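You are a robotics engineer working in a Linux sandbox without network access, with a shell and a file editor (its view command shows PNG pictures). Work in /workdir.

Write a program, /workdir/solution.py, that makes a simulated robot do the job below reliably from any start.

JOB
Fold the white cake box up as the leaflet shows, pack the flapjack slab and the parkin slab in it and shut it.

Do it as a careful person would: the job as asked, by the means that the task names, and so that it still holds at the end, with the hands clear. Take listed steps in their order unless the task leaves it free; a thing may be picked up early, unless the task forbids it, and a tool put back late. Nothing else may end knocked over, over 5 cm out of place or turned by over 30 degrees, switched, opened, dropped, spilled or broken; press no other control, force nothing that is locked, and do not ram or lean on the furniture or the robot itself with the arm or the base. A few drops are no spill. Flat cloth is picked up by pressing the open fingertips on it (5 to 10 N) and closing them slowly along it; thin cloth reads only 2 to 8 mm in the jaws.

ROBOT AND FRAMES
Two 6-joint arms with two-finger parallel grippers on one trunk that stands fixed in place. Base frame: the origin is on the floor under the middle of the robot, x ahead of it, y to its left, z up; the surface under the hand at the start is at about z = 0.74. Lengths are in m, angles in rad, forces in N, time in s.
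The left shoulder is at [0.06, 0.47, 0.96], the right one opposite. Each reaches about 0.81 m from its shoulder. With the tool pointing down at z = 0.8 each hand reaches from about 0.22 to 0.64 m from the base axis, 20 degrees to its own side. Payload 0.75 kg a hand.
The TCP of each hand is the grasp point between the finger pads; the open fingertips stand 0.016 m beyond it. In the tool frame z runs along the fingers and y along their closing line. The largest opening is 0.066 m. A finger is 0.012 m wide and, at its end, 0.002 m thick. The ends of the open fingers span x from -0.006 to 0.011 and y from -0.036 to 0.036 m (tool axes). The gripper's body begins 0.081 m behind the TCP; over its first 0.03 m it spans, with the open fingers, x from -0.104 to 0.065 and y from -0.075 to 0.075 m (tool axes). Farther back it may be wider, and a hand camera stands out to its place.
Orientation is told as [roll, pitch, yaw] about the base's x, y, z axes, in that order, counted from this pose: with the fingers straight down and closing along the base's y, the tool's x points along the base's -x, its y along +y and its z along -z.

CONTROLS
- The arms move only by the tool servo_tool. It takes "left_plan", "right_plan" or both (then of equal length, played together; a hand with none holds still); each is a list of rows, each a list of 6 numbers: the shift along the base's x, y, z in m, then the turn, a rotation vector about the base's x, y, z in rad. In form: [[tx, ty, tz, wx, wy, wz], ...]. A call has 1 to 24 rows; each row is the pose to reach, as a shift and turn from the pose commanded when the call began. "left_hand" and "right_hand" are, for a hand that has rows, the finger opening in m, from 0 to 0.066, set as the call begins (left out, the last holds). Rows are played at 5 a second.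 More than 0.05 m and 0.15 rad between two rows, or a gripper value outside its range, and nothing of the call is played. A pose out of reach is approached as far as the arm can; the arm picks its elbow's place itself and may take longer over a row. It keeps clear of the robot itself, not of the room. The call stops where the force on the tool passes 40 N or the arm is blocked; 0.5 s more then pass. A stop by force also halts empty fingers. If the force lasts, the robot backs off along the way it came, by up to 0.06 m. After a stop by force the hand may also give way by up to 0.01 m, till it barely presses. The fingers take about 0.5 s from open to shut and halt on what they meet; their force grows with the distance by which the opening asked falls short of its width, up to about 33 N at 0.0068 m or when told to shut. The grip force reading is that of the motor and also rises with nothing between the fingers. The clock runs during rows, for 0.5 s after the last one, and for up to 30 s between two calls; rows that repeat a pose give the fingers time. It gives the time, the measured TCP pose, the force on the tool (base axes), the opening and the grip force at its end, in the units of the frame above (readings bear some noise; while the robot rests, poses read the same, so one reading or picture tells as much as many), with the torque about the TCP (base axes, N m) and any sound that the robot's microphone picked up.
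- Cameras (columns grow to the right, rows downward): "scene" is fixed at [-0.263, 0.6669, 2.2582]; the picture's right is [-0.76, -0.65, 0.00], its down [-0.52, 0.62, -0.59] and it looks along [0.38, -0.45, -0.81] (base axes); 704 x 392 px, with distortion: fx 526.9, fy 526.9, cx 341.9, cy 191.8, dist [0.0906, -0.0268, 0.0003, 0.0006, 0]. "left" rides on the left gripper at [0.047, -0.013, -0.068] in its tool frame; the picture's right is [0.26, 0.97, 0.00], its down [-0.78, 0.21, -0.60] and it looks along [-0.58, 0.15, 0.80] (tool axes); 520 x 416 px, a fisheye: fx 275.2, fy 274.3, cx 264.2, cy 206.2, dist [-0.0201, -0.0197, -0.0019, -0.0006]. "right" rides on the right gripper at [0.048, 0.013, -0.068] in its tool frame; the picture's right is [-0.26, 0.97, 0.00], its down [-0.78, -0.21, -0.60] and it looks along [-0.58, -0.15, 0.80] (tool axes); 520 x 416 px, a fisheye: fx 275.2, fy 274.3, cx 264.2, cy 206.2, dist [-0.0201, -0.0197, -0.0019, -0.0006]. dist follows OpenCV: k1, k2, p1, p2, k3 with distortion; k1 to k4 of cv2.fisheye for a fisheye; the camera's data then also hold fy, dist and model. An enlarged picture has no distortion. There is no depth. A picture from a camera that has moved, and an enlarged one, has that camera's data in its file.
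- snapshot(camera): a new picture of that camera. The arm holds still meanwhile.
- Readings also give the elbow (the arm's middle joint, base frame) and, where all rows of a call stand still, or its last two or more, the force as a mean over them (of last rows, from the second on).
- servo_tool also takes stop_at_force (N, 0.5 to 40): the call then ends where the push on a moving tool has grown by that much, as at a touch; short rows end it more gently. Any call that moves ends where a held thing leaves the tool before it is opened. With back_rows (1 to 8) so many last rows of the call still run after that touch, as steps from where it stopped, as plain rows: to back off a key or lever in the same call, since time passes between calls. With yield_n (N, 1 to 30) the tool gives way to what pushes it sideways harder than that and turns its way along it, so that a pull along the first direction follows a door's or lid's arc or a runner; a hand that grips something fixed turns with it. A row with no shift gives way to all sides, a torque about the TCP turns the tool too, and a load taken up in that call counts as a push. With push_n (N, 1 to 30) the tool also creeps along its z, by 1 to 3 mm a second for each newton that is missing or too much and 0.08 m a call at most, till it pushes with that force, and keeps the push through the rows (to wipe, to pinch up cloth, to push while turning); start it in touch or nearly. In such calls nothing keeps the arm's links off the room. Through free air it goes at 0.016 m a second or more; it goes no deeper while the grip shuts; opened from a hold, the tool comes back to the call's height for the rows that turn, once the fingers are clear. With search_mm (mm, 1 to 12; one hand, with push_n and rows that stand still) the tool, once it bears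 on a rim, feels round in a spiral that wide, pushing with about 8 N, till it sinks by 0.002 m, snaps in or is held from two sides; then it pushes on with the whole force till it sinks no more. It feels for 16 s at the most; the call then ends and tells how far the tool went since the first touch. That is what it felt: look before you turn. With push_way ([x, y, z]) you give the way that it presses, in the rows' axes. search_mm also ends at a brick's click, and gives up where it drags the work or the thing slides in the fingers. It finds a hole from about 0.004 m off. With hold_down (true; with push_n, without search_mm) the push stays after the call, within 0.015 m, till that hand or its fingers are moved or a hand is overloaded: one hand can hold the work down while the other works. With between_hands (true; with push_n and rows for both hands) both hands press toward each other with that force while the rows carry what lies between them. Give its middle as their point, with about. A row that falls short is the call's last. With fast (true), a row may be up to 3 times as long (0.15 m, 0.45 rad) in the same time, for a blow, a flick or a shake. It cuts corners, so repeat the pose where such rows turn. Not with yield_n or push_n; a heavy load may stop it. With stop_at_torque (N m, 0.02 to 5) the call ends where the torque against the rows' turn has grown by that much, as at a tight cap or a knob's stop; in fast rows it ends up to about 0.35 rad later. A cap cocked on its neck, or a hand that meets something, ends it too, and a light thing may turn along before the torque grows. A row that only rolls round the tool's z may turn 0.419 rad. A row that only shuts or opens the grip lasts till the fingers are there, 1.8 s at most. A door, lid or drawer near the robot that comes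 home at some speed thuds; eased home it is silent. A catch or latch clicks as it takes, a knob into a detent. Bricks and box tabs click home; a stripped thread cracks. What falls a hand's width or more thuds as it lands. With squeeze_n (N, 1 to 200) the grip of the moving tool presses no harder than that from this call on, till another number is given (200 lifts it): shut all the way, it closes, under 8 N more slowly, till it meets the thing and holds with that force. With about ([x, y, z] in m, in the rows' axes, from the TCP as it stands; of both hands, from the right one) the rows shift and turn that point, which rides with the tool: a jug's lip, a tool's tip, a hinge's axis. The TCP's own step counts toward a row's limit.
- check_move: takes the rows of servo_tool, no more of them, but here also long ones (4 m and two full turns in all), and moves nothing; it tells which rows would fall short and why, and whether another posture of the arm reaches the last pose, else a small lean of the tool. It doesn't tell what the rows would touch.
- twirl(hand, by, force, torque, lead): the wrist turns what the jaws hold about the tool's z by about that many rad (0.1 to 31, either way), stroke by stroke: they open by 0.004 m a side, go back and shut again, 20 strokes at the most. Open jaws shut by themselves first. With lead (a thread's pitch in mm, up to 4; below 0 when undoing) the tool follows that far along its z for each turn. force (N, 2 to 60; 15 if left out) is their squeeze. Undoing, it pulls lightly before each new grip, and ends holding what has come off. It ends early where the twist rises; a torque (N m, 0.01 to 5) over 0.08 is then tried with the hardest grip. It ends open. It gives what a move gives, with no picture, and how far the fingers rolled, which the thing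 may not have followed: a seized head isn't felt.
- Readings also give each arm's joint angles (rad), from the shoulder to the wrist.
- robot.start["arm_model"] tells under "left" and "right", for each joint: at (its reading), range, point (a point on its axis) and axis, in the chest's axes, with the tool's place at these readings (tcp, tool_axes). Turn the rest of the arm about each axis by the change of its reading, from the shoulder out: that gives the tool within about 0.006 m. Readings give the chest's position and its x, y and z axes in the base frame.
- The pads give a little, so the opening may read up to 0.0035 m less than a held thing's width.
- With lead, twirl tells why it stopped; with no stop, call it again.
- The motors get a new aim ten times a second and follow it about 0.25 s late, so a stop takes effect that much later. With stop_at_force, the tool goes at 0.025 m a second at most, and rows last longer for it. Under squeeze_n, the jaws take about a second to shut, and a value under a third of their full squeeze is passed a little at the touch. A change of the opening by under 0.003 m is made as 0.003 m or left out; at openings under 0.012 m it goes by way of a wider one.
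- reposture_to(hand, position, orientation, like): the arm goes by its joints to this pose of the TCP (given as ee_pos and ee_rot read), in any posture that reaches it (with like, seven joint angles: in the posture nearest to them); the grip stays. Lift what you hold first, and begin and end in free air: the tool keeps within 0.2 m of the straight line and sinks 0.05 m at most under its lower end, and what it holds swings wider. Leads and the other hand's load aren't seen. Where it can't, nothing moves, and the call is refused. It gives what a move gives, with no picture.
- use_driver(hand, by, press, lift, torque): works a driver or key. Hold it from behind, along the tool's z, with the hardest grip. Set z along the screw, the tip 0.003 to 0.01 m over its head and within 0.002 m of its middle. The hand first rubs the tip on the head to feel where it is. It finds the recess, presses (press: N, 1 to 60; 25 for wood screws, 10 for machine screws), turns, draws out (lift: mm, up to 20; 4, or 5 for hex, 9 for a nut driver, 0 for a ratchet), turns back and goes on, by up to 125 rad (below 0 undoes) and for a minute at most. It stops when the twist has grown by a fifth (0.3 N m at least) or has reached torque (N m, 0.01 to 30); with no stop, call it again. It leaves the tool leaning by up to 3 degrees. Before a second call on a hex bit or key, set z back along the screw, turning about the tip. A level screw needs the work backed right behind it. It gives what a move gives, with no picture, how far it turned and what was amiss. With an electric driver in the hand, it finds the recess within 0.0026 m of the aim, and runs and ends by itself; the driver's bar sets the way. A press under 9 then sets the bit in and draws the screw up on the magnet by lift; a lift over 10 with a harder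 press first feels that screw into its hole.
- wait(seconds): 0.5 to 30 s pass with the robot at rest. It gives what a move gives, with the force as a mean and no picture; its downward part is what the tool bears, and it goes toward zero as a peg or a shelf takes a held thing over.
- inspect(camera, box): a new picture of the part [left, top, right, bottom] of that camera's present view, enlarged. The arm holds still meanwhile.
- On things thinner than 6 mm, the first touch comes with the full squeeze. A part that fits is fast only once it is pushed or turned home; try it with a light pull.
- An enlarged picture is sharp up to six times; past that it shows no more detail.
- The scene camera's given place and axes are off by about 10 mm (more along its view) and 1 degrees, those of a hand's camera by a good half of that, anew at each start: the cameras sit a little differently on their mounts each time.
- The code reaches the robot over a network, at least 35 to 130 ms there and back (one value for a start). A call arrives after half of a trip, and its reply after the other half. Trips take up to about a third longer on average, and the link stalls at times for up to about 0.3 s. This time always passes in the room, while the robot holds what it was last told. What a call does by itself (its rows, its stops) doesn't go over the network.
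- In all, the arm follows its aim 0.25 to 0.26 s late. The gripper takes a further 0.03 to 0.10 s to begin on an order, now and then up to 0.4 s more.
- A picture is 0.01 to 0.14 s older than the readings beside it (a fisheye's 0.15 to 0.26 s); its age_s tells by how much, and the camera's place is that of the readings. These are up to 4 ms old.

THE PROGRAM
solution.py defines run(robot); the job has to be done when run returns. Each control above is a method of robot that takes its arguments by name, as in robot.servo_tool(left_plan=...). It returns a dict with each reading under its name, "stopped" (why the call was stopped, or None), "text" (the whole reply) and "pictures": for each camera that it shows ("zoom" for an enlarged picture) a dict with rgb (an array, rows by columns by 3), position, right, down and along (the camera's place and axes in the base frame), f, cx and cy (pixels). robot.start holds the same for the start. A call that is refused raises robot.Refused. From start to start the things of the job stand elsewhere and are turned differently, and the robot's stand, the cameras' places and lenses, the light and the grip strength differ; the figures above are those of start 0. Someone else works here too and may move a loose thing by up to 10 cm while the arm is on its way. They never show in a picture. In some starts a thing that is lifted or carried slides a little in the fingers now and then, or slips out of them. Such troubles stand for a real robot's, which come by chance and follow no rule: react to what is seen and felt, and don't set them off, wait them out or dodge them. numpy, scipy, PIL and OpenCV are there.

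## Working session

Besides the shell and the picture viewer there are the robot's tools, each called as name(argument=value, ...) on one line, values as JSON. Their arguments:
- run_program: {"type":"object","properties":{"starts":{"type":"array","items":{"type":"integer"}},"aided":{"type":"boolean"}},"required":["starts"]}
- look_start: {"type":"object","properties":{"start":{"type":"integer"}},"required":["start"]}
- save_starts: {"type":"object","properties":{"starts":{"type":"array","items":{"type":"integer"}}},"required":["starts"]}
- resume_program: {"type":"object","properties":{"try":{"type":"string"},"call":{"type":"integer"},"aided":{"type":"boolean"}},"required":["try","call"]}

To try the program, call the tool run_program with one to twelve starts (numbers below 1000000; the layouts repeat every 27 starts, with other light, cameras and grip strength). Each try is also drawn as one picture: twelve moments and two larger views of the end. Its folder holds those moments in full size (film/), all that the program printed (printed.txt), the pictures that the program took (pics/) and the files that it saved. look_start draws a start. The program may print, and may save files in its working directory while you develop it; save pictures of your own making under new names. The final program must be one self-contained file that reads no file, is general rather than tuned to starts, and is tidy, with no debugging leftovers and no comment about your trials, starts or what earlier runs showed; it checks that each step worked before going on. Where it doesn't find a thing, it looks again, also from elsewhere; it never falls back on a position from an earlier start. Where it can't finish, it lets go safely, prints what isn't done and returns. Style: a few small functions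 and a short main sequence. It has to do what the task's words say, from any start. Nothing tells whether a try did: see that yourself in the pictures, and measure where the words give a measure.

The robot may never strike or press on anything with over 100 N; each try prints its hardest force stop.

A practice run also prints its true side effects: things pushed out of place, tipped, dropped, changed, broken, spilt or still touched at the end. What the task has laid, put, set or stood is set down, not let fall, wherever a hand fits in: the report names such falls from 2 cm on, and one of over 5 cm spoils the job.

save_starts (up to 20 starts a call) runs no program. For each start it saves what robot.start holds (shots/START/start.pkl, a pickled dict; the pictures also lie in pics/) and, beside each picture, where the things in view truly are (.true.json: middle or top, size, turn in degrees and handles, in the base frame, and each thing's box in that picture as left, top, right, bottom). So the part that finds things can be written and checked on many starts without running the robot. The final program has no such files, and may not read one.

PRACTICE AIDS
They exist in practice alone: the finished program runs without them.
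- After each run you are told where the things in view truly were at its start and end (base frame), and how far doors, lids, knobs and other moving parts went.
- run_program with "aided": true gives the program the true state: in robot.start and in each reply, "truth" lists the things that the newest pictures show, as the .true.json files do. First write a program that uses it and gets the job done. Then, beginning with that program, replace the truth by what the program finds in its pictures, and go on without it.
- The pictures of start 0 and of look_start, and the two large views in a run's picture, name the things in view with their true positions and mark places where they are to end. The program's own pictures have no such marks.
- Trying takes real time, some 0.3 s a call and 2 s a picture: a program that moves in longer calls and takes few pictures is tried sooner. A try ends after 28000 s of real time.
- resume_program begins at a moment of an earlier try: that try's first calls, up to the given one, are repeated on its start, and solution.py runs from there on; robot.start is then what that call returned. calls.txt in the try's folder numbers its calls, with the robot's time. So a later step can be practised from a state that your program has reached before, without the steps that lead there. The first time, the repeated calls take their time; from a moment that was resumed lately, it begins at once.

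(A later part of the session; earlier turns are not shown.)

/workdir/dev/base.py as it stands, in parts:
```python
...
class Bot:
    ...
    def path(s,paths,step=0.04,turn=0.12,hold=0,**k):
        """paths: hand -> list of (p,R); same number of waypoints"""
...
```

```bash
cd /workdir; ls; ls dev runs; cat dev/core.py
```

```text
dev
pics
runs
shots
solution.py
start0
dev:
005_start12.pkl
005_start22.pkl
base.py
core.py
dbg.py
e1.py
e2.py
e3.py
e4.py
e5.py
fing.py
fit0.py
fit1.py
fit2.py
fit3.py
flat.py
fr.py
fr2.py
fr3.py
last.sh
mk.py
mk.sh
mont.py
plot.py
see.py
shape.py

runs:
003_start7
004_start11
005_start12
005_start22
006_start13
006_start6
007_start22
008_start11
import cv2
import numpy as np
from scipy.ndimage import map_coordinates
from scipy.optimize import least_squares
from scipy.spatial.transform import Rotation

# Lengths are in mm throughout; they become metres only where the robot is called.
TABLE = 740.0
HANDS = ("left", "right")


class Failed(Exception):
    """A step could not be done."""


# ---------------------------------------------------------------- geometry

def vec(*a):
    return np.array(a, float)


def unit(v):
    return v / np.maximum(np.linalg.norm(v, axis=-1, keepdims=True), 1e-9)


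def turn(w):
    """Rotation matrix of a rotation vector."""
    return cv2.Rodrigues(np.asarray(w, float))[0]


def turn_of(R):
    return Rotation.from_matrix(R).as_rotvec()


def rx(a):
    return turn((a, 0, 0))


def ry(a):
    return turn((0, a, 0))


def rz(a):
    return turn((0, 0, a))


def pose(R=np.eye(3), p=(0, 0, 0)):
    T = np.eye(4)
    T[:3, :3], T[:3, 3] = R, p
    return T


def nudge(x):
    """Small pose from a shift and a rotation vector."""
    return pose(turn(x[3:6]), x[:3])


def inv(T):
    return pose(T[:3, :3].T, -T[:3, :3].T @ T[:3, 3])


def put(T, points):
    return np.asarray(points, float) @ T[:3, :3].T + T[:3, 3]


def blend(A, B, t):
    w = turn_of(B[:3, :3] @ A[:3, :3].T)
    return pose(turn(w * t) @ A[:3, :3], A[:3, 3] + (B[:3, 3] - A[:3, 3]) * t)


def gap(A, B):
    """Distance and angle between two poses."""
    return np.linalg.norm(A[:3, 3] - B[:3, 3]), np.linalg.norm(turn_of(A[:3, :3] @ B[:3, :3].T))


def on_table(x, y, yaw):
    return pose(rz(yaw), (x, y, TABLE))


# ---------------------------------------------------------------- the arms

SIGN = {"left": -1, "right": 1}
SHOULDER = {"left": vec(60, 470, 960), "right": vec(60, -470, 960)}
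UPPER_ARM, FOREARM, HAND = vec(59.55, 0, 300), 300.0, 199.7
JOINT_RANGE = np.array([[-3.05, 3.05], [-1.81, 1.22], [0.3, 3.1], [-3.05, 3.05], [-1.83, 2.19], [-3.05, 3.05]])
FLANGE = np.array([[0, 0, 1.0], [0, 1, 0], [-1, 0, 0]])
DOWN = np.diag([-1.0, 1, -1])
FRICTION = vec(0.005, 0.010, 0.0065, 0.002, 0.002, 0.002)  # how far each joint trails its aim, rad
MOUNT = {"left": pose(turn((-0.5436, -0.4185, 1.264)), (47.5, -12.6, -67.6)),
         "right": pose(turn((-0.4483, -0.5823, 1.759)), (47.6, 12.7, -68.6))}
OPEN = 66.0
TIP = vec(3.4, 0, 15)  # middle of the ends of the shut fingers, in the tool frame


def forward(hand, q):
    s = SIGN[hand]
    upper = rz(s * q[0]) @ ry(q[1])
    fore = upper @ ry(q[2] - np.pi / 2)
    R = fore @ rx(s * q[3]) @ ry(q[4]) @ rx(s * q[5])
    return pose(R @ FLANGE, SHOULDER[hand] + upper @ UPPER_ARM + FOREARM * fore[:, 0] + HAND * R[:, 0])


def inverse(hand, T, near=None):
    """Joint angles for a tool pose, with the wrist posture nearest to near; None if it is too far away."""
    s, length = SIGN[hand], np.linalg.norm(UPPER_ARM)
    w = T[:3, 3] - HAND * T[:3, 2] - SHOULDER[hand]
    heading, r, d = np.arctan2(w[1], w[0]), np.hypot(w[0], w[1]), np.linalg.norm(w)
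    c = (length ** 2 + d * d - FOREARM ** 2) / (2 * length * d)
    if c >= 1:
        return None
    rise = np.arctan2(w[2], r) + np.arccos(c)
    shoulder = np.arctan2(UPPER_ARM[2], UPPER_ARM[0]) - rise
    pitch = -np.arctan2(w[2] - length * np.sin(rise), r - length * np.cos(rise))
    M = (rz(heading) @ ry(pitch)).T @ T[:3, :3] @ FLANGE.T
    q = vec(s * heading, shoulder, pitch - shoulder + np.pi / 2, s * np.arctan2(M[1, 0], -M[2, 0]),
            np.arccos(np.clip(M[0, 0], -1, 1)), s * np.arctan2(M[0, 1], M[0, 2]))
    if near is None:
        return q
    options = [q, q * (1, 1, 1, 1, -1, 1) + (0, 0, 0, np.pi, 0, np.pi)]
    options = [near + (o - near + np.pi) % (2 * np.pi) - np.pi for o in options]
    return min(options, key=lambda o: np.abs(o - near).sum())


def joint_room(q):
    return -1 if q is None else min((q - JOINT_RANGE[:, 0]).min(), (JOINT_RANGE[:, 1] - q).min())


def lean(heading, tilt, roll=0):
    """Tool axes: fingers tilted from straight down toward a heading, then rolled (degrees)."""
    return rz(np.radians(heading)) @ ry(-np.radians(tilt)) @ DOWN @ rz(np.radians(roll))


def tool_at(point, R, part=TIP):
    """Tool pose that has the given part of the tool at point."""
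    return pose(R, np.asarray(point, float) - R @ part)


class Arm:
    """One arm: its calibration, its last command and the state of its joints' friction."""

    def __init__(self, hand, reading):
        self.hand = hand
        self.error = np.zeros(12)  # shift and turn of the shoulder, then the joints' offsets
        self.mount = MOUNT[hand]
        self.q = np.delete(reading[hand + "_joint angles"], 2)
        self.read(reading)
        self.restart()

    def read(self, reading):
        R = Rotation.from_euler("xyz", reading[self.hand + "_ee_rot"]).as_matrix() @ DOWN
        self.reading = pose(R, np.array(reading[self.hand + "_ee_pos"]) * 1000)
        joints = np.delete(reading[self.hand + "_joint angles"], 2)
        q = inverse(self.hand, self.reading, joints)
        self.q = joints if q is None else q
        self.force = np.array(reading[self.hand + "_ft_force"])
        self.opening = reading[self.hand + "_opening"] * 1000

    def restart(self):
        self.command, self.aim = self.reading, self.q
        self.slack, self.sag = np.zeros(6), np.zeros(6)

    def footing(self, error):
        S = pose(p=SHOULDER[self.hand])
        return S @ nudge(error[:6]) @ inv(S)

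    def tool(self, q=None, error=None):
        """True tool pose at these joint readings."""
        error = self.error if error is None else error
        return self.footing(error) @ forward(self.hand, (self.q if q is None else q) + error[6:])

    def joints(self, T, near=None):
        """Joint readings at which the tool is truly at T."""
        q = inverse(self.hand, inv(self.footing(self.error)) @ T, None if near is None else near + self.error[6:])
        return None if q is None else q - self.error[6:]

    def row(self, q, origin):
        """The servo row that brings the joints to q, leading them by their friction."""
        self.slack = np.clip(self.slack + (q - self.aim) / 0.002, -1, 1)
        return self.rest_row(q, origin)

    def rest_row(self, q, origin):
        self.aim = q
        self.command = forward(self.hand, q - self.sag + FRICTION * self.slack)
        return [*((self.command[:3, 3] - origin[:3, 3]) / 1000), *turn_of(self.command[:3, :3] @ origin[:3, :3].T)]

    def learn_sag(self):
        """In free air: take what the joints fell short by as their sag."""
        self.sag = self.sag + self.q - self.aim
        self.aim = self.q


class Rig:
    """The robot, moved in true (calibrated) poses."""

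    def __init__(self, robot):
        self.robot = robot
        self.arms = {h: Arm(h, robot.start) for h in HANDS}
        self.scene_error = np.eye(4)
        self.heard = ""

    def call(self, control, **arguments):
        reply = getattr(self.robot, control)(**arguments)
        if "left_ee_pos" in reply:
            for arm in self.arms.values():
                arm.read(reply)
            self.heard += reply["text"]
        return reply

    def play(self, tracks, grips=None, rest=False, **options):
        """Run joint tracks (hand: list of joint angles) together; rest takes the lead off at the end."""
        count = max(map(len, tracks.values()))
        steps = list(range(count)) + [None] * rest
        for first in range(0, len(steps), 24):
            arguments = dict(options)
            for hand, track in tracks.items():
                arm, rows = self.arms[hand], []
                origin = arm.command
                for k in steps[first:first + 24]:
                    if k is None:
                        arm.slack = np.zeros(6)
                        rows.append(arm.rest_row(arm.aim, origin))
                    else:
                        rows.append(arm.row(track[min(k, len(track) - 1)], origin))
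                arguments[hand + "_plan"] = rows
                if grips and hand in grips:
                    arguments[hand + "_hand"] = grips[hand] / 1000
            reply = self.call("servo_tool", **arguments)
            if reply["stopped"] or "out of reach" in reply["text"]:
                for hand in tracks:
                    self.arms[hand].restart()
                return False
        return True

    def line(self, hand, poses, step, part=TIP):
        """Joint track along which the given part of the tool goes straight from pose to pose."""
        arm, P = self.arms[hand], pose(p=part)
        q, track = arm.aim, []
        A = arm.tool(q) @ P
        for T in poses:
            B = T @ P
            distance, angle = gap(A, B)
            count = int(np.ceil(max(distance / step, angle / min(0.1, step / 60), 0.5)))
            for k in range(count):
                q = arm.joints(blend(A, B, (k + 1) / count) @ inv(P), q)
                if joint_room(q) < 0:
                    raise Failed(f"the {hand} arm cannot reach its work")
                track.append(q)
            A = B
        return track

    def swing(self, hand, T):
        """Joint track that goes straight in the joints' angles."""
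        arm = self.arms[hand]
        q = arm.joints(T)
        if joint_room(q) < 0:
            raise Failed(f"the {hand} arm cannot reach its work")
        path = [arm.tool(arm.aim + (q - arm.aim) * t) for t in np.linspace(0, 1, 13)]
        need = max(max(d / 33, a / 0.11) for d, a in map(gap, path, path[1:]))
        count = int(np.ceil(max(12 * need, np.abs(q - arm.aim).max() / 0.2, 1)))
        return [arm.aim + (q - arm.aim) * (k + 1) / count for k in range(count)]

    def move(self, hand, *poses, step=5.0, grip=None, **options):
        return self.play({hand: self.line(hand, poses, step)}, None if grip is None else {hand: grip}, **options)

    def settle(self, goals, within=1.0):
        """In free air: correct until the fingertips are at their goals (hand: pose)."""
        for _ in range(4):
            for hand in goals:
                self.arms[hand].learn_sag()
            off = {h: T for h, T in goals.items() if np.linalg.norm(put(self.arms[h].tool(), TIP) - put(T, TIP)) > within}
            if not off:
                return
            self.play({h: self.line(h, [T], 10) * 1 + [self.arms[h].joints(T, self.arms[h].aim)] * 2 for h, T in off.items()}, rest=True)

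    def reach(self, hand, *poses, step=25.0, grip=None, within=1.0):
        """Go through free air and end exactly at the last pose."""
        track = self.line(hand, poses, step)
        self.play({hand: track + track[-1:] * 2}, None if grip is None else {hand: grip}, rest=True)
        self.settle({hand: poses[-1]}, within)

    def picture(self, camera, box=None):
        reply = self.call("snapshot", camera=camera) if box is None else self.call("inspect", camera=camera, box=box)
        view = View(reply["pictures"][camera if box is None else "zoom"])
        if camera == "scene":
            view.pose = view.given @ self.scene_error
        else:
            arm = self.arms[camera]
            view.q = inverse(camera, view.given @ inv(MOUNT[camera]), arm.q)
            view.pose = arm.tool(view.q) @ arm.mount
        return view


# ---------------------------------------------------------------- cameras

class View:
    """A picture with its camera's lens and pose."""

    def __init__(self, data):
        self.rgb = np.asarray(data["rgb"])
        self.given = pose(np.array([data["right"], data["down"], data["along"]]).T, np.array(data["position"]) * 1000)
        self.pose = self.given
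        self.focal, self.centre = vec(data["f"], data.get("fy", data["f"])), vec(data["cx"], data["cy"])
        self.model, self.dist = data.get("model"), data.get("dist")
        self.smooth = cv2.GaussianBlur(self.rgb.astype(np.float32), (0, 0), 0.7)

    def project(self, points, camera=None):
        Q = put(inv(self.pose if camera is None else camera), points)
        if self.model == "fisheye":
            r = np.hypot(Q[..., 0], Q[..., 1])
            a = np.minimum(np.arctan2(r, Q[..., 2]), 1.35)
            bent = a * np.polyval([*self.dist[::-1], 1], a * a)
            xy = Q[..., :2] * (bent / np.maximum(r, 1e-9))[..., None]
        else:
            xy = Q[..., :2] / np.maximum(Q[..., 2:], 1)
            if self.model == "radial":
                k1, k2, p1, p2, k3 = self.dist
                x, y = np.clip(xy[..., 0], -1.4, 1.4), np.clip(xy[..., 1], -1.0, 1.0)
                r2 = x * x + y * y
                s = 1 + r2 * (k1 + r2 * (k2 + r2 * k3))
                xy = np.stack([x * s + 2 * p1 * x * y + p2 * (r2 + 2 * x * x), y * s + p1 * (r2 + 2 * y * y) + 2 * p2 * x * y], -1)
        return xy * self.focal + self.centre

    def colours(self, pixels):
        """Colours at these pixels; NaN outside the picture."""
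        at = [pixels[..., 1], pixels[..., 0]]
        return np.stack([map_coordinates(self.smooth[..., k], at, order=1, cval=np.nan) for k in range(3)], -1)

    def across(self, points, tangents, camera=None):
        """Pixels of points on edges, and the edges' normals in the picture."""
        u = self.project(points, camera)
        t = unit(self.project(points + tangents, camera) - u)
        return u, np.c_[-t[:, 1], t[:, 0]]
```

```bash
cd /workdir/dev; cat see.py flat.py dbg.py e5.py mk.py mont.py last.sh
```

```text
# ---------------------------------------------------------------- edges

def peak(score, slope):
    """Index (with fraction) of the best score in each row."""
    k, i = np.clip(score.argmax(1), 1, score.shape[1] - 2), np.arange(len(score))
    a, b, c = slope[i, k - 1], slope[i, k], slope[i, k + 1]
    return k + np.clip(0.5 * (a - c) / np.minimum(a - 2 * b + c, -1e-3), -1, 1)


def fit(residuals, start, scale, soft):
    return least_squares(residuals, start, x_scale=scale, loss="cauchy", f_scale=soft, max_nfev=12).x


FINGER_EDGES = np.array([[18.27, 22.32, -33.87], [8.33, 1.77, 14.8], [8.33, 0, 14.8], [-1.53, -0.07, 14.8], [-24.26, 6.09, -49.71]])
MOUNT_SPREAD = vec(6, 6, 6, 0.007, 0.007, 0.007)


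def find_mount(arm, views):
    """The hand camera's true place on the gripper, from the outline of the open fingers."""
    points, tangents = [], []
    for s in (-1, 1):
        V = (FINGER_EDGES + (0, arm.opening / 2, 0)) * (1, s, 1)
        for a, ts in ((0, np.linspace(0.1, 0.95, 14)), (2, np.linspace(0.25, 0.75, 4)), (3, np.linspace(0.05, 0.85, 16))):
            points += [V[a] + (V[a + 1] - V[a]) * t for t in ts]
            tangents += [unit(V[a + 1] - V[a]) * s] * len(ts)
    points, tangents, x = np.array(points), np.array(tangents), np.zeros(6)

    def camera(x):
        return pose(turn(x[3:]) @ MOUNT[arm.hand][:3, :3], MOUNT[arm.hand][:3, 3] + x[:3])

    for span in (40, 30, 16, 8, 4, 3):
        u, n = views[0].across(points, tangents, camera(x))
        offsets = np.arange(-span - 1, span + 1.1, 0.5)
        light = np.max([np.nan_to_num(v.colours(u[:, None] + offsets[:, None] * n[:, None])).max(2) for v in views], 0)
        slope = light[:, 4:] - light[:, :-4]
        score = slope * (light[:, :-4] < 0.7 * light[:, 4:]) * (np.minimum.accumulate(light, 1)[:, :-4] < 70)
        found, good = u + (offsets[2] + peak(score, slope) / 2)[:, None] * n, score.max(1) > 20
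        x = fit(lambda x: np.r_[((views[0].project(points, camera(x)) - found) * n).sum(1)[good], x / MOUNT_SPREAD * span / 8],
                x, MOUNT_SPREAD, span / 5)
    miss = np.abs(((views[0].project(points, camera(x)) - found) * n).sum(1))
    return camera(x), np.mean(good & (miss < 0.7))


HALF=np.array([(0,-176),(28.5,-176),(30.5,-179),(60.5,-179),(62.5,-176),(75.5,-176),(79,-131.3),(79,-124.6),(83.3,-124.6),(83.3,-82),(82,-76.5),(82,-73.3),(84.7,-73.3),(84.7,-131.7),(118,-131.7),(128,-111.5),(128,-73.3),(130,-73.3),(130,73.3),(128,73.3),(128,108),(118,127.3),(85,127.3),(85,73.3),(82,73.3),(82,124.7),(78.3,124.7),(78.3,130),(85.5,131.3),(93.5,136.5),(101.5,145.5),(109.7,158),(117.7,173.7),(117.7,244.5),(78.3,259.7),(78.3,267.8),(72,267.8),(61,306.6),(0,306.6)])
OUTLINE=np.r_[HALF,HALF[-2:0:-1]*[-1,1]]
CARD=2.7
def _samples():
    P=[];N=[]
    for a,b in zip(OUTLINE,np.roll(OUTLINE,-1,0)):
        l=np.linalg.norm(b-a);n=np.array([b[1]-a[1],a[0]-b[0]])/l
        if l<9 or (81<abs(a[0]+b[0])/2<86 and abs(n[0])>.9): continue
        m=max(1,int(l/4)-1)
        for t in (np.arange(m)+1)/(m+1): P.append([*(a+(b-a)*t),0]);N.append([*n,0])
    return np.array(P),np.array(N)
SP,SN=_samples()
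def flat_edges(view,cam,span):
    """cam: camera pose in the blank's frame"""
    P=SP.copy();P[:,2]=CARD*(((cam[:3,3]-P)*SN).sum(1)<0)
    u,n=view.across(P,np.cross([0,0,1],SN),cam)
    s=np.arange(-span-3,span+3.1,.5);C=view.colours(u[:,None]+s[:,None]*n[:,None]);B=C[...,2];R=C[...,0];r=B/(R+1)
    g=np.nan_to_num(B[:,5:-7]-B[:,7:-5]);ok=(r[:,:-12]>0.75)&(B[:,:-12]>80)&(r[:,12:]<0.72)&(R[:,12:]>50)&(B[:,12:]<0.7*B[:,:-12])
    sc=g*ok*np.exp(-(s[6:-6]/span)**2);good=(sc.max(1)>4)&(put(inv(cam),P)[:,2]>10)
    return P[good],(u+(s[6]+peak(sc,g)/2)[:,None]*n)[good],n[good]
def flat_fit(view,box,spread=vec(10,10,10,.06,.06,.06),spans=(45,30,20,12,6,3)):
    x=np.zeros(6);C=inv(box)@view.pose
    for span in spans:
        P,U,n=flat_edges(view,C@nudge(x),span)
        x=fit(lambda x:np.r_[((view.project(P,C@nudge(x))-U)*n).sum(1),x/spread*span/6],x,spread,span/5)
    e=((view.project(P,C@nudge(x))-U)*n).sum(1);ok=abs(e)<1.2
    return P[ok],U[ok],n[ok]
ARM_SPREAD=np.r_[8,8,4,np.radians([.7,.7,.7,1,1,1,3,3,1.5])]
def fit_arm(arm,views,box):
    def miss(x): return np.concatenate([((v.project(v.edges[0],inv(box)@arm.tool(v.q,x)@arm.mount)-v.edges[1])*v.edges[2]).sum(1) for v in views])
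    for soft in (10,2,1):
        arm.error=fit(lambda x:np.r_[miss(x),x/ARM_SPREAD*0.9],arm.error,ARM_SPREAD,soft)
    return np.median(abs(miss(arm.error)))
def park_pose(h): return pose(lean(0,0),(330,-SIGN[h]*480,1030))
def look_poses(arm,box):
    s=SIGN[arm.hand];out=[]
    for heading,tilt,roll,dist,y in((58,15,0,230,-20),(100,25,70,190,0),(100,35,120,170,-30),(20,25,120,180,20),(20,20,-100,180,0),(75,25,-120,180,20),(90,15,-60,220,0)):
        R=lean(s*heading,tilt,s*roll);look=R@unit(vec(-0.3,0,0.95));target=put(box,(0,30,0))+vec(0,-s*y,0)
        T=tool_at(target-look*dist,R,MOUNT[arm.hand][:3,3]);T[2,3]=max(T[2,3],810)
        if joint_room(arm.joints(T))>0.12: out.append(T)
    return out
def calibrate(rig,box):
    for h in HANDS:
        arm=rig.arms[h];views=[]
        for T in look_poses(arm,box):
            tr=rig.swing(h,T);rig.play({h:tr+tr[-1:]*2},rest=True);arm.learn_sag()
            views.append(rig.picture(h))
        arm.mount,q=find_mount(arm,views)
        for v in views: v.pose=arm.tool(v.q)@arm.mount;v.edges=flat_fit(v,box)
        m=fit_arm(arm,views,box)
        for v in views: v.edges=flat_fit(v,box,spans=(4,3)) if not setattr(v,'pose',arm.tool(v.q)@arm.mount) else None
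        m=fit_arm(arm,views,box)
        print(h,'mount',q,len(views),[len(v.edges[0]) for v in views],'px',round(m,2),np.round(arm.error[:3],1),np.round(np.degrees(arm.error[3:]),1))
        rig.play({h:rig.swing(h,park_pose(h))},rest=True);arm.learn_sag()


import pickle,base64,traceback
np.set_printoptions(precision=1,suppress=True,linewidth=220)
LOC={'':(0,0),'left lid wing':(-95.3,199.4),'right lid wing':(95.3,199.4),'lid':(0,196.3),'left back ear':(-105.4,100.3),'right back ear':(105.4,100.3),'back wall':(0,100.8),'lid flap':(0,287.2),'right front ear':(105.5,-102.3),'left front ear':(-105.5,-102.3),'front wall':(0,-100.8),'left side':(-105.7,0),'right side':(105.7,0),'wall top':(0,-128.1),'inner wall':(0,-155.1)}
SHORT={'left lid wing':'Lw','right lid wing':'Rw','lid':'lid','left back ear':'Lb','right back ear':'Rb','back wall':'back','lid flap':'flap','right front ear':'Rf','left front ear':'Lf','front wall':'front','left side':'L','right side':'R','wall top':'top','inner wall':'inner'}
def true_flat(T):
    D={t['name'][15:]:t['centre'][:2] for t in T if t['name'].startswith('white') and 'centre' in t}
    A=np.array([LOC[k] for k in D]);B=np.array(list(D.values()))*1000;a=A-A.mean(0);b=B-B.mean(0)
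    th=np.arctan2((a[:,0]*b[:,1]-a[:,1]*b[:,0]).sum(),(a*b).sum())
    return on_table(*(B.mean(0)-rz(th)[:2,:2]@A.mean(0)),th)
class Spy:
    def __init__(s,robot,n=0): s.robot=robot;s.start=robot.start;s.Refused=robot.Refused;s.n=n;s.log=[];s.last=robot.start
    def __getattr__(s,name):
        def f(**k):
            s.n+=1;r=getattr(s.robot,name)(**k);s.last=r
            s.log.append((s.n,name,k,{a:(v if a!='pictures' else {n:{a:b for a,b in p.items() if a!='rgb'} for n,p in v.items()}) for a,v in r.items()}))
            if name=='servo_tool':
                extra=[l for l in r['text'].split('\n') if not l.startswith(('time','left_','right_','chest','left joints','right joints'))]
                if extra or r['stopped']: print('   NOTE',s.n,r['stopped'],extra)
            return r
        return f
def checkpoint(rig,name):
    d={k:v for k,v in rig.__dict__.items() if k not in('robot','arms')};d['arms']={h:dict(a.__dict__) for h,a in rig.arms.items()}
    pickle.dump((rig.robot.n,d),open(f'ck_{name}.pkl','wb'));print('CHECKPOINT',name,rig.robot.n)
def begin(robot):
    if 'RESUME' not in globals():
        rig=Rig(Spy(robot));rig.scene0=View(robot.start['pictures']['scene']);return rig
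    n,d=pickle.loads(base64.b64decode(RESUME));d=dict(d);rig=Rig.__new__(Rig);rig.robot=Spy(robot,n);rig.arms={}
    for h,a in d.pop('arms').items(): rig.arms[h]=Arm.__new__(Arm);rig.arms[h].__dict__.update(a)
    rig.__dict__.update(d);rig.scene0=rig.picture('scene');return rig
def truth(rig,tag='',cams=('scene',),width=None):
    A={};b=None
    for c in cams:
        if c=='scene':
            u=rig.scene0.project(put(rig.box,(0,30,40)));w=width or rig.scene0.focal[0]*620/np.linalg.norm(rig.scene0.pose[:3,3]-rig.box[:3,3]);w=min(w,700);h=w*392/704
            u=np.clip(u,(w/2,h/2),(704-w/2,392-h/2));rig.picture('scene',[int(u[0]-w/2),int(u[1]-h/2),int(u[0]+w/2),int(u[1]+h/2)])
        else: rig.picture(c)
        for t in rig.robot.last.get('truth',[]):
            if 'now' in t and t['name'][15:] in SHORT: A[SHORT[t['name'][15:]]]=t['now']
            if t['name']=='white cake box': b=t
    print(rig.robot.n,tag,'|',' '.join(f'{k}={A[k]:.0f}' for k in('L','R','Lf','Rf','front','top','inner','Lb','Rb','back','lid','Lw','Rw','flap') if k in A and abs(A[k])>0.6),'|',b and (b['centre'],b['yaw'],b['tilt']))
    return A,b
def show(rig,h,tag='',part=TIP):
    a=rig.arms[h];B=inv(rig.box)
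    print(rig.robot.n,tag,h,'tip',put(B@a.tool(),part),'aim',put(B@a.tool(a.aim),part),'F',B[:3,:3]@a.force,'open %.1f'%a.opening)
def guarded(f):
    def run(robot):
        rig=begin(robot)
        try: f(rig)
        except Exception: traceback.print_exc(file=__import__('sys').stdout)
        pickle.dump(rig.robot.log,open('log.pkl','wb'))
    return run
@guarded
def run(rig):
    rig.play({h:rig.swing(h,park_pose(h)) for h in HANDS},rest=True)
    rig.picture('scene');rig.box=B=true_flat(rig.robot.last['truth'])
    calibrate(rig,B)
    del rig.scene0;checkpoint(rig,'cal');rig.scene0=rig.picture('scene')
    # touch tests
    for h,p,R in(('left',(0,20,0),lean(-70,25,0)),('right',(0,-210,0),lean(90,35,90))):
        p=vec(*p);T=lambda z:B@tool_at(p+(0,0,z),R)
        rig.play({h:rig.swing(h,T(80))},{h:0});rig.reach(h,T(12));show(rig,h,'pre')
        for z in (9,6,4,2,0,-2,-4,-7,-10,-14): rig.move(h,T(z));show(rig,h)
        rig.move(h,T(30),step=10);show(rig,h)
        rig.play({h:rig.swing(h,park_pose(h))},rest=True)
#!/usr/bin/env python3
import sys,glob,base64,pickle,os
os.chdir('/workdir/dev');src=''
for a in sys.argv[1:]:
    if a.startswith('@'):
        run,name=a[1:].split(':');f=glob.glob(f'/workdir/runs/{run}*/ck_{name}.pkl');assert len(f)==1,f
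        raw=open(f[0],'rb').read();src+=f'\nRESUME={base64.b64encode(raw)!r}\n'
        import pickletools
        n=[arg for op,arg,_ in pickletools.genops(raw) if op.name.startswith('BININT')][0]
        print('resume',f[0].split('/')[3],n)
    else: src+=open(a+'.py').read()
open('../solution.py','w').write(src);compile(src,'s','exec')
import sys,glob,cv2,numpy as np,os
def mont(fs,cols,out='/tmp/m.png',scale=1):
    ims=[cv2.imread(f) for f in fs]
    h=max(i.shape[0] for i in ims);w=max(i.shape[1] for i in ims)
    W=np.zeros((h*((len(ims)+cols-1)//cols),w*cols,3),np.uint8)
    for k,(i,f) in enumerate(zip(ims,fs)):
        i=i.copy();cv2.putText(i,os.path.basename(f)[:-4],(5,18),0,0.6,(0,255,255),2)
        W[k//cols*h:k//cols*h+i.shape[0],k%cols*w:k%cols*w+i.shape[1]]=i
    if scale!=1: W=cv2.resize(W,None,fx=scale,fy=scale,interpolation=cv2.INTER_AREA)
    cv2.imwrite(out,W)
if __name__=='__main__':
    run=sorted(glob.glob('/workdir/runs/*'),key=os.path.getmtime)[-1] if sys.argv[1]=='last' else glob.glob('/workdir/runs/'+sys.argv[1]+'*')[0]
    fs=[f for f in sorted(glob.glob(run+'/pics/'+sys.argv[2]+'.png')) if not os.path.basename(f).startswith('000')]
    if len(sys.argv)>5: fs=eval('fs['+sys.argv[5]+']')
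    print(run,len(fs));mont(fs,int(sys.argv[3]),scale=float(sys.argv[4]) if len(sys.argv)>4 else 1)
#!/bin/bash
d=$(ls -td /workdir/runs/*/ | head -1); echo $d; cat $d/printed.txt
```

```bash
cd /workdir; ls runs/008_start11 runs/008_start11/pics; cat runs/008_start11/printed.txt | head -50; cat runs/008_start11/calls.txt | head -50
```

```text
runs/008_start11:
calls.txt
ck_cal.pkl
film
film.png
log.pkl
pics
printed.txt
solution.py

runs/008_start11/pics:
000_left.json
000_left.png
000_right.json
000_right.png
000_scene.json
000_scene.png
002_scene.json
002_scene.png
004_left.json
004_left.png
007_left.json
007_left.png
009_left.json
009_left.png
015_left.json
015_left.png
019_left.json
019_left.png
021_left.json
021_left.png
024_left.json
024_left.png
030_right.json
030_right.png
032_right.json
032_right.png
035_right.json
035_right.png
039_right.json
039_right.png
042_right.json
042_right.png
044_right.json
044_right.png
048_scene.json
048_scene.png
left mount 0.7647058823529411 7 [152, 120, 120, 153, 125, 122, 138] px 0.38 [-1.4 -3.7 -0.8] [ 0.4 -0.4 -0.3  0.6 -0.1  0.3 -1.9 -1.1  3.2]
right mount 1.0 6 [165, 141, 128, 153, 159, 161] px 0.32 [-3.4 -2.2 -1. ] [ 0.3  0.2 -0.1 -0.2  0.3 -0.3 -0.1 -0.2 -0.2]
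CHECKPOINT cal 36
41 pre left tip [-0.1 19.5 11.5] aim [-0.1 19.5 11.5] F [ 1.7 -2.9 -0.9] open 0.0
42  left tip [ 1.3 20.9 10.6] aim [ 0. 20.  9.] F [-1.9  4.6  2.2] open 0.0
43  left tip [ 0.7 20.7  7. ] aim [-0. 20.  6.] F [-2.1  4.2  2.8] open 0.0
44  left tip [ 0.5 20.8  4.8] aim [-0. 20.  4.] F [-1.9  4.3  2.3] open 0.0
45  left tip [ 0.8 19.8  4.7] aim [-0. 20.  2.] F [-2.1  3.6  3.6] open 0.0
46  left tip [ 1.2 19.   4.7] aim [ 0. 20. -0.] F [-2.6  3.4  5.4] open 0.0
47  left tip [ 1.5 18.1  4.7] aim [ 0. 20. -2.] F [-3.6  5.4  9.3] open 0.0
48  left tip [ 2.4 17.   4.5] aim [ 0. 20. -4.] F [-5.3  7.3 13. ] open 0.0
49  left tip [ 3.1 15.7  4.5] aim [-0. 20. -7.] F [-5.3  6.2 13.3] open 0.0
50  left tip [ 3.8 14.   4.3] aim [ -0.  20. -10.] F [-5.1  7.8 15.6] open 0.0
51  left tip [ 4.8 12.6  4.3] aim [ -0.  20. -14.] F [-5.6  9.2 19.9] open 0.0
52  left tip [-0.9 21.4 27.5] aim [ 0. 20. 30.] F [ 2.6 -3.7 -2.7] open 0.0
59 pre right tip [   3.  -208.3   12.8] aim [  -0. -210.   12.] F [-0.9 -0.9  0.3] open 0.0
60  right tip [   2.  -209.4    8.8] aim [  -0. -210.    9.] F [-2.9 -1.   2.7] open 0.0
61  right tip [   2.6 -209.     6.1] aim [  -0. -210.    6.] F [-1.6 -2.1  3. ] open 0.0
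62  right tip [   2.3 -209.1    4.2] aim [   0. -210.    4.] F [-2.8 -1.1  2.1] open 0.0
63  right tip [   2.3 -208.8    2.3] aim [  -0. -210.    2.] F [-2.4 -1.4  2. ] open 0.0
64  right tip [   2.  -208.9   -0.1] aim [   0. -210.    0.] F [-2.5 -0.8  2.5] open 0.0
65  right tip [   2.4 -208.8   -0.3] aim [   0. -210.   -2.] F [-5.2 -5.6 11. ] open 0.0
66  right tip [   2.4 -208.8   -0.4] aim [  -0. -210.   -4.] F [-8.1 -8.7 17. ] open 0.0
67  right tip [   2.5 -208.7   -0.4] aim [  -0. -210.   -7.] F [-10.  -12.1  23.7] open 0.0
68  right tip [   2.3 -208.7   -0.6] aim [  -0. -210.  -10.] F [-12.9 -15.4  29.8] open 0.0
   NOTE 69 stopped in row 1 (right hand): the force on the tool passed its limit at 48 N (the readings are from after the stop); the commanded pose is now the measured one ['stops so far: 1, the hardest at 48 N', 'stopped in row 1 (right hand): the force on the tool passed its limit at 48 N (the readings are from after the stop); the commanded pose is now the measured one']
69  right tip [   2.8 -206.1    1.6] aim [   2.8 -206.1    1.6] F [-0.  -0.2  1.7] open 0.0
   NOTE 70 None ['stops so far: 1, the hardest at 48 N']
70  right tip [  -2.7 -211.6   26.1] aim [  -0. -210.   30.] F [ 2.7  0.9 -3.4] open 0.0
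   NOTE 71 None ['stops so far: 1, the hardest at 48 N']
1 4.0 s servo_tool
2 4.1 s snapshot
3 8.7 s servo_tool
4 8.8 s snapshot
5 11.2 s servo_tool
6 11.3 s snapshot
7 14.5 s servo_tool
8 14.6 s snapshot
9 20.0 s servo_tool
10 25.4 s servo_tool
11 26.2 s servo_tool
12 26.3 s snapshot
13 31.7 s servo_tool
14 32.7 s servo_tool
15 32.8 s snapshot
16 36.6 s servo_tool
17 36.7 s snapshot
18 39.5 s servo_tool
19 39.6 s snapshot
20 45.9 s servo_tool
21 46.9 s servo_tool
22 52.1 s servo_tool
23 52.2 s snapshot
24 54.7 s servo_tool
25 54.8 s snapshot
26 57.8 s servo_tool
27 57.9 s snapshot
28 63.3 s servo_tool
29 64.7 s servo_tool
30 64.8 s snapshot
31 68.8 s servo_tool
32 68.9 s snapshot
33 71.7 s servo_tool
34 71.8 s snapshot
35 77.8 s servo_tool
36 78.8 s servo_tool
37 78.9 s snapshot
38 83.2 s servo_tool
39 84.9 s servo_tool
40 86.5 s servo_tool
41 88.0 s servo_tool
42 88.8 s servo_tool
43 89.6 s servo_tool
44 90.4 s servo_tool
45 91.2 s servo_tool
46 92.0 s servo_tool
47 92.8 s servo_tool
48 93.6 s servo_tool
49 94.4 s servo_tool
50 95.2 s servo_tool
```

View /workdir/start0/pics/000_scene.png

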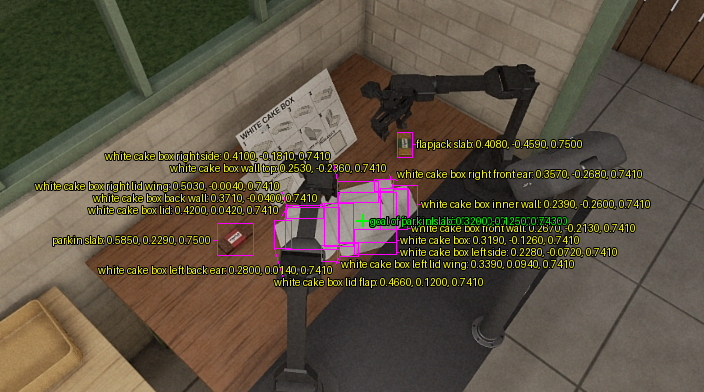

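View /workdir/runs/008_start11/film.png

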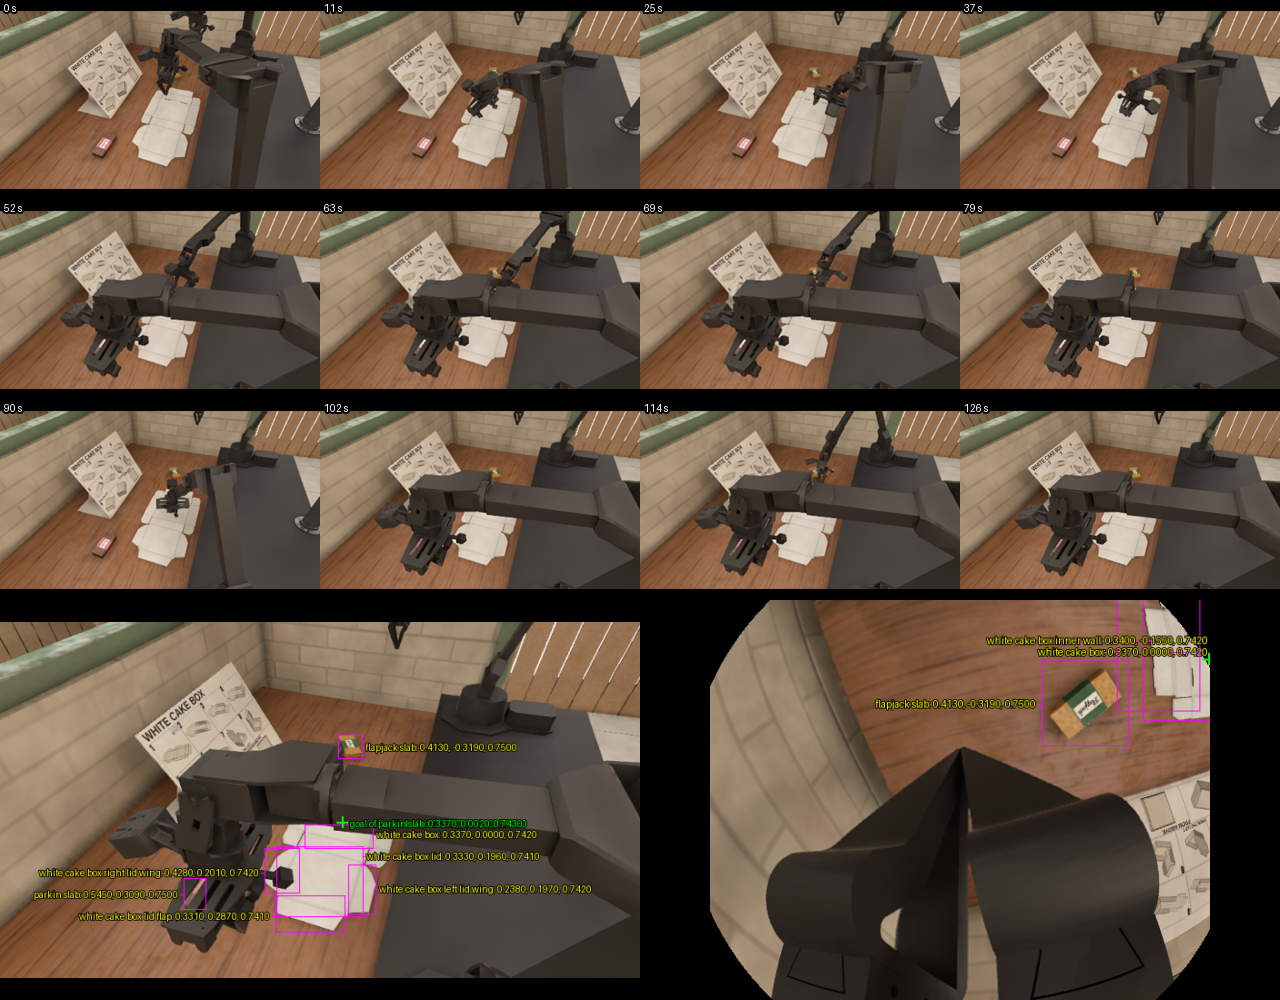

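```bash
cd /workdir; ls runs/003_start7/pics runs/004_start11/pics | head -60; python3 -c "
import json
d=json.load(open('shots/11/pics/000_scene.true.json')) if __import__('os').path.exists('shots/11/pics/000_scene.true.json') else None
print(d)
"; ls shots/11 shots/11/pics
```

```text
runs/003_start7/pics:
000_left.json
000_left.png
000_right.json
000_right.png
000_scene.json
000_scene.png
002_zoom.json
002_zoom.png
003_zoom.json
003_zoom.png
004_zoom.json
004_zoom.png
005_zoom.json
005_zoom.png
006_zoom.json
006_zoom.png
007_zoom.json
007_zoom.png
008_zoom.json
008_zoom.png
009_zoom.json
009_zoom.png
010_zoom.json
010_zoom.png
011_zoom.json
011_zoom.png

runs/004_start11/pics:
000_left.json
000_left.png
000_right.json
000_right.png
000_scene.json
000_scene.png
004_zoom.json
004_zoom.png
005_right.json
005_right.png
007_zoom.json
007_zoom.png
008_right.json
008_right.png
011_zoom.json
011_zoom.png
012_right.json
012_right.png
014_zoom.json
014_zoom.png
015_right.json
015_right.png
018_zoom.json
018_zoom.png
019_right.json
019_right.png
021_zoom.json
021_zoom.png
022_right.json
022_right.png
025_zoom.json
{'time_s': 0.0, 'things': [{'name': 'white cake box', 'centre': [0.336, 0.004, 0.741], 'size': [0.163, 0.153, 0.003], 'yaw': 1.0, 'tilt': 0, 'foot_top_z': [0.74, 0.743], 'box': [335, 190, 420, 250]}, {'name': 'flapjack slab', 'centre': [0.413, -0.319, 0.75], 'size': [0.11, 0.05, 0.02], 'yaw': -60.0, 'tilt': 0, 'foot_top_z': [0.74, 0.76], 'box': [377, 133, 398, 150]}, {'name': 'white cake box inside', 'top': [0.336, 0.006, 0.743], 'size': [0.136, 0.116], 'yaw': 1.0}, {'name': 'parkin slab', 'centre': [0.545, 0.309, 0.75], 'size': [0.11, 0.05, 0.02], 'yaw': 88.0, 'tilt': 0, 'foot_top_z': [0.74, 0.76], 'box': [202, 267, 257, 325]}, {'name': 'white cake box back wall', 'centre':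 [0.333, 0.105, 0.741], 'moves': 'turns', 'axis': [1.0, 0.02, 0.0], 'pivot': [0.334, 0.081, 0.741], 'now': -0.0, 'shut_open': [90.0, 0.0], 'box': [327, 232, 406, 267]}, {'name': 'white cake box lid', 'centre': [0.331, 0.2, 0.741], 'moves': 'turns', 'axis': [1.0, 0.02, 0.0], 'pivot': [0.333, 0.129, 0.741], 'now': 0.0, 'shut_open': [90.0, 0.0], 'box': [304, 249, 400, 327]}, {'name': 'white cake box left back ear', 'centre': [0.228, 0.102, 0.741], 'handles': [[0.237, 0.123, 0.741]], 'moves': 'turns', 'axis': [1.0, 0.02, 0.0], 'pivot': [0.228, 0.075, 0.741], 'now': 0.0, 'shut_open': [90.0, 0.0], 'box': [402, 249, 428, 273]}, {'name': 'white cake box right back ear', 'centre': [0.439, 0.107, 0.741], 'handles': [[0.434, 0.127, 0.741]], 'moves': 'turns', 'axis': [1.0, 0.02, 0.0], 'pivot': [0.44, 0.08, 0.741], 'now': 0.0, 'shut_open': [90.0, 0.0], 'box': [311, 227, 335, 249]}, {'name': 'white cake box left lid wing', 'centre': [0.236, 0.201, 0.741], 'handles': [[0.222, 0.212, 0.741]], 'moves': 'turns', 'axis': [-0.02, 1.0, 0.0], 'pivot': [0.254, 0.199, 0.741], 'now': 0.0, 'shut_open': [90.0, 0.0], 'box': [383, 268, 414, 324]}, {'name': 'white cake box right lid wing', 'centre': [0.427, 0.206, 0.741], 'handles': [[0.44, 0.217, 0.741]], 'moves': 'turns', 'axis': [0.02, -1.0, 0.0], 'pivot': [0.408, 0.202, 0.741], 'now': 0.0, 'shut_open': [90.0, 0.0], 'box': [290, 250, 329, 299]}, {'name': 'white cake box lid flap', 'centre': [0.329, 0.291, 0.741], 'handles': [[0.329, 0.304, 0.741]], 'moves': 'turns', 'axis': [1.0, 0.02, 0.0], 'pivot': [0.33, 0.272, 0.741], 'now': 0.0, 'shut_open': [90.0, 0.0], 'box': [303, 303, 379, 343]}, {'name': 'white cake box left side', 'centre': [0.23, 0.002, 0.741], 'moves': 'turns', 'axis': [-0.02, 1.0, 0.0], 'pivot': [0.254, 0.002, 0.741], 'now': -0.0, 'shut_open':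 [90.0, 0.0], 'box': [407, 205, 440, 255]}, {'name': 'white cake box right side', 'centre': [0.441, 0.007, 0.741], 'moves': 'turns', 'axis': [0.02, -1.0, 0.0], 'pivot': [0.417, 0.006, 0.741], 'now': -0.0, 'shut_open': [90.0, 0.0], 'box': [316, 188, 355, 232]}, {'name': 'white cake box left front ear', 'centre': [0.232, -0.101, 0.741], 'handles': [[0.243, -0.123, 0.741]], 'moves': 'turns', 'axis': [-1.0, -0.02, 0.0], 'pivot': [0.231, -0.071, 0.741], 'now': -0.0, 'shut_open': [90.0, 0.0], 'box': [421, 190, 441, 209]}, {'name': 'white cake box front wall', 'centre': [0.338, -0.097, 0.741], 'moves': 'turns', 'axis': [-1.0, -0.02, 0.0], 'pivot': [0.337, -0.072, 0.741], 'now': -0.0, 'shut_open': [90.0, 0.0], 'box': [356, 181, 424, 204]}, {'name': 'white cake box wall top', 'centre': [0.338, -0.124, 0.741], 'moves': 'turns', 'axis': [-1.0, -0.02, 0.0], 'pivot': [0.338, -0.12, 0.741], 'now': -0.0, 'shut_open': [90.0, 0.0], 'box': [369, 179, 422, 192]}]}
shots/11:
pics
start.pkl

shots/11/pics:
000_left.json
000_left.png
000_left.true.json
000_right.json
000_right.png
000_right.true.json
000_scene.json
000_scene.png
000_scene.true.json
```

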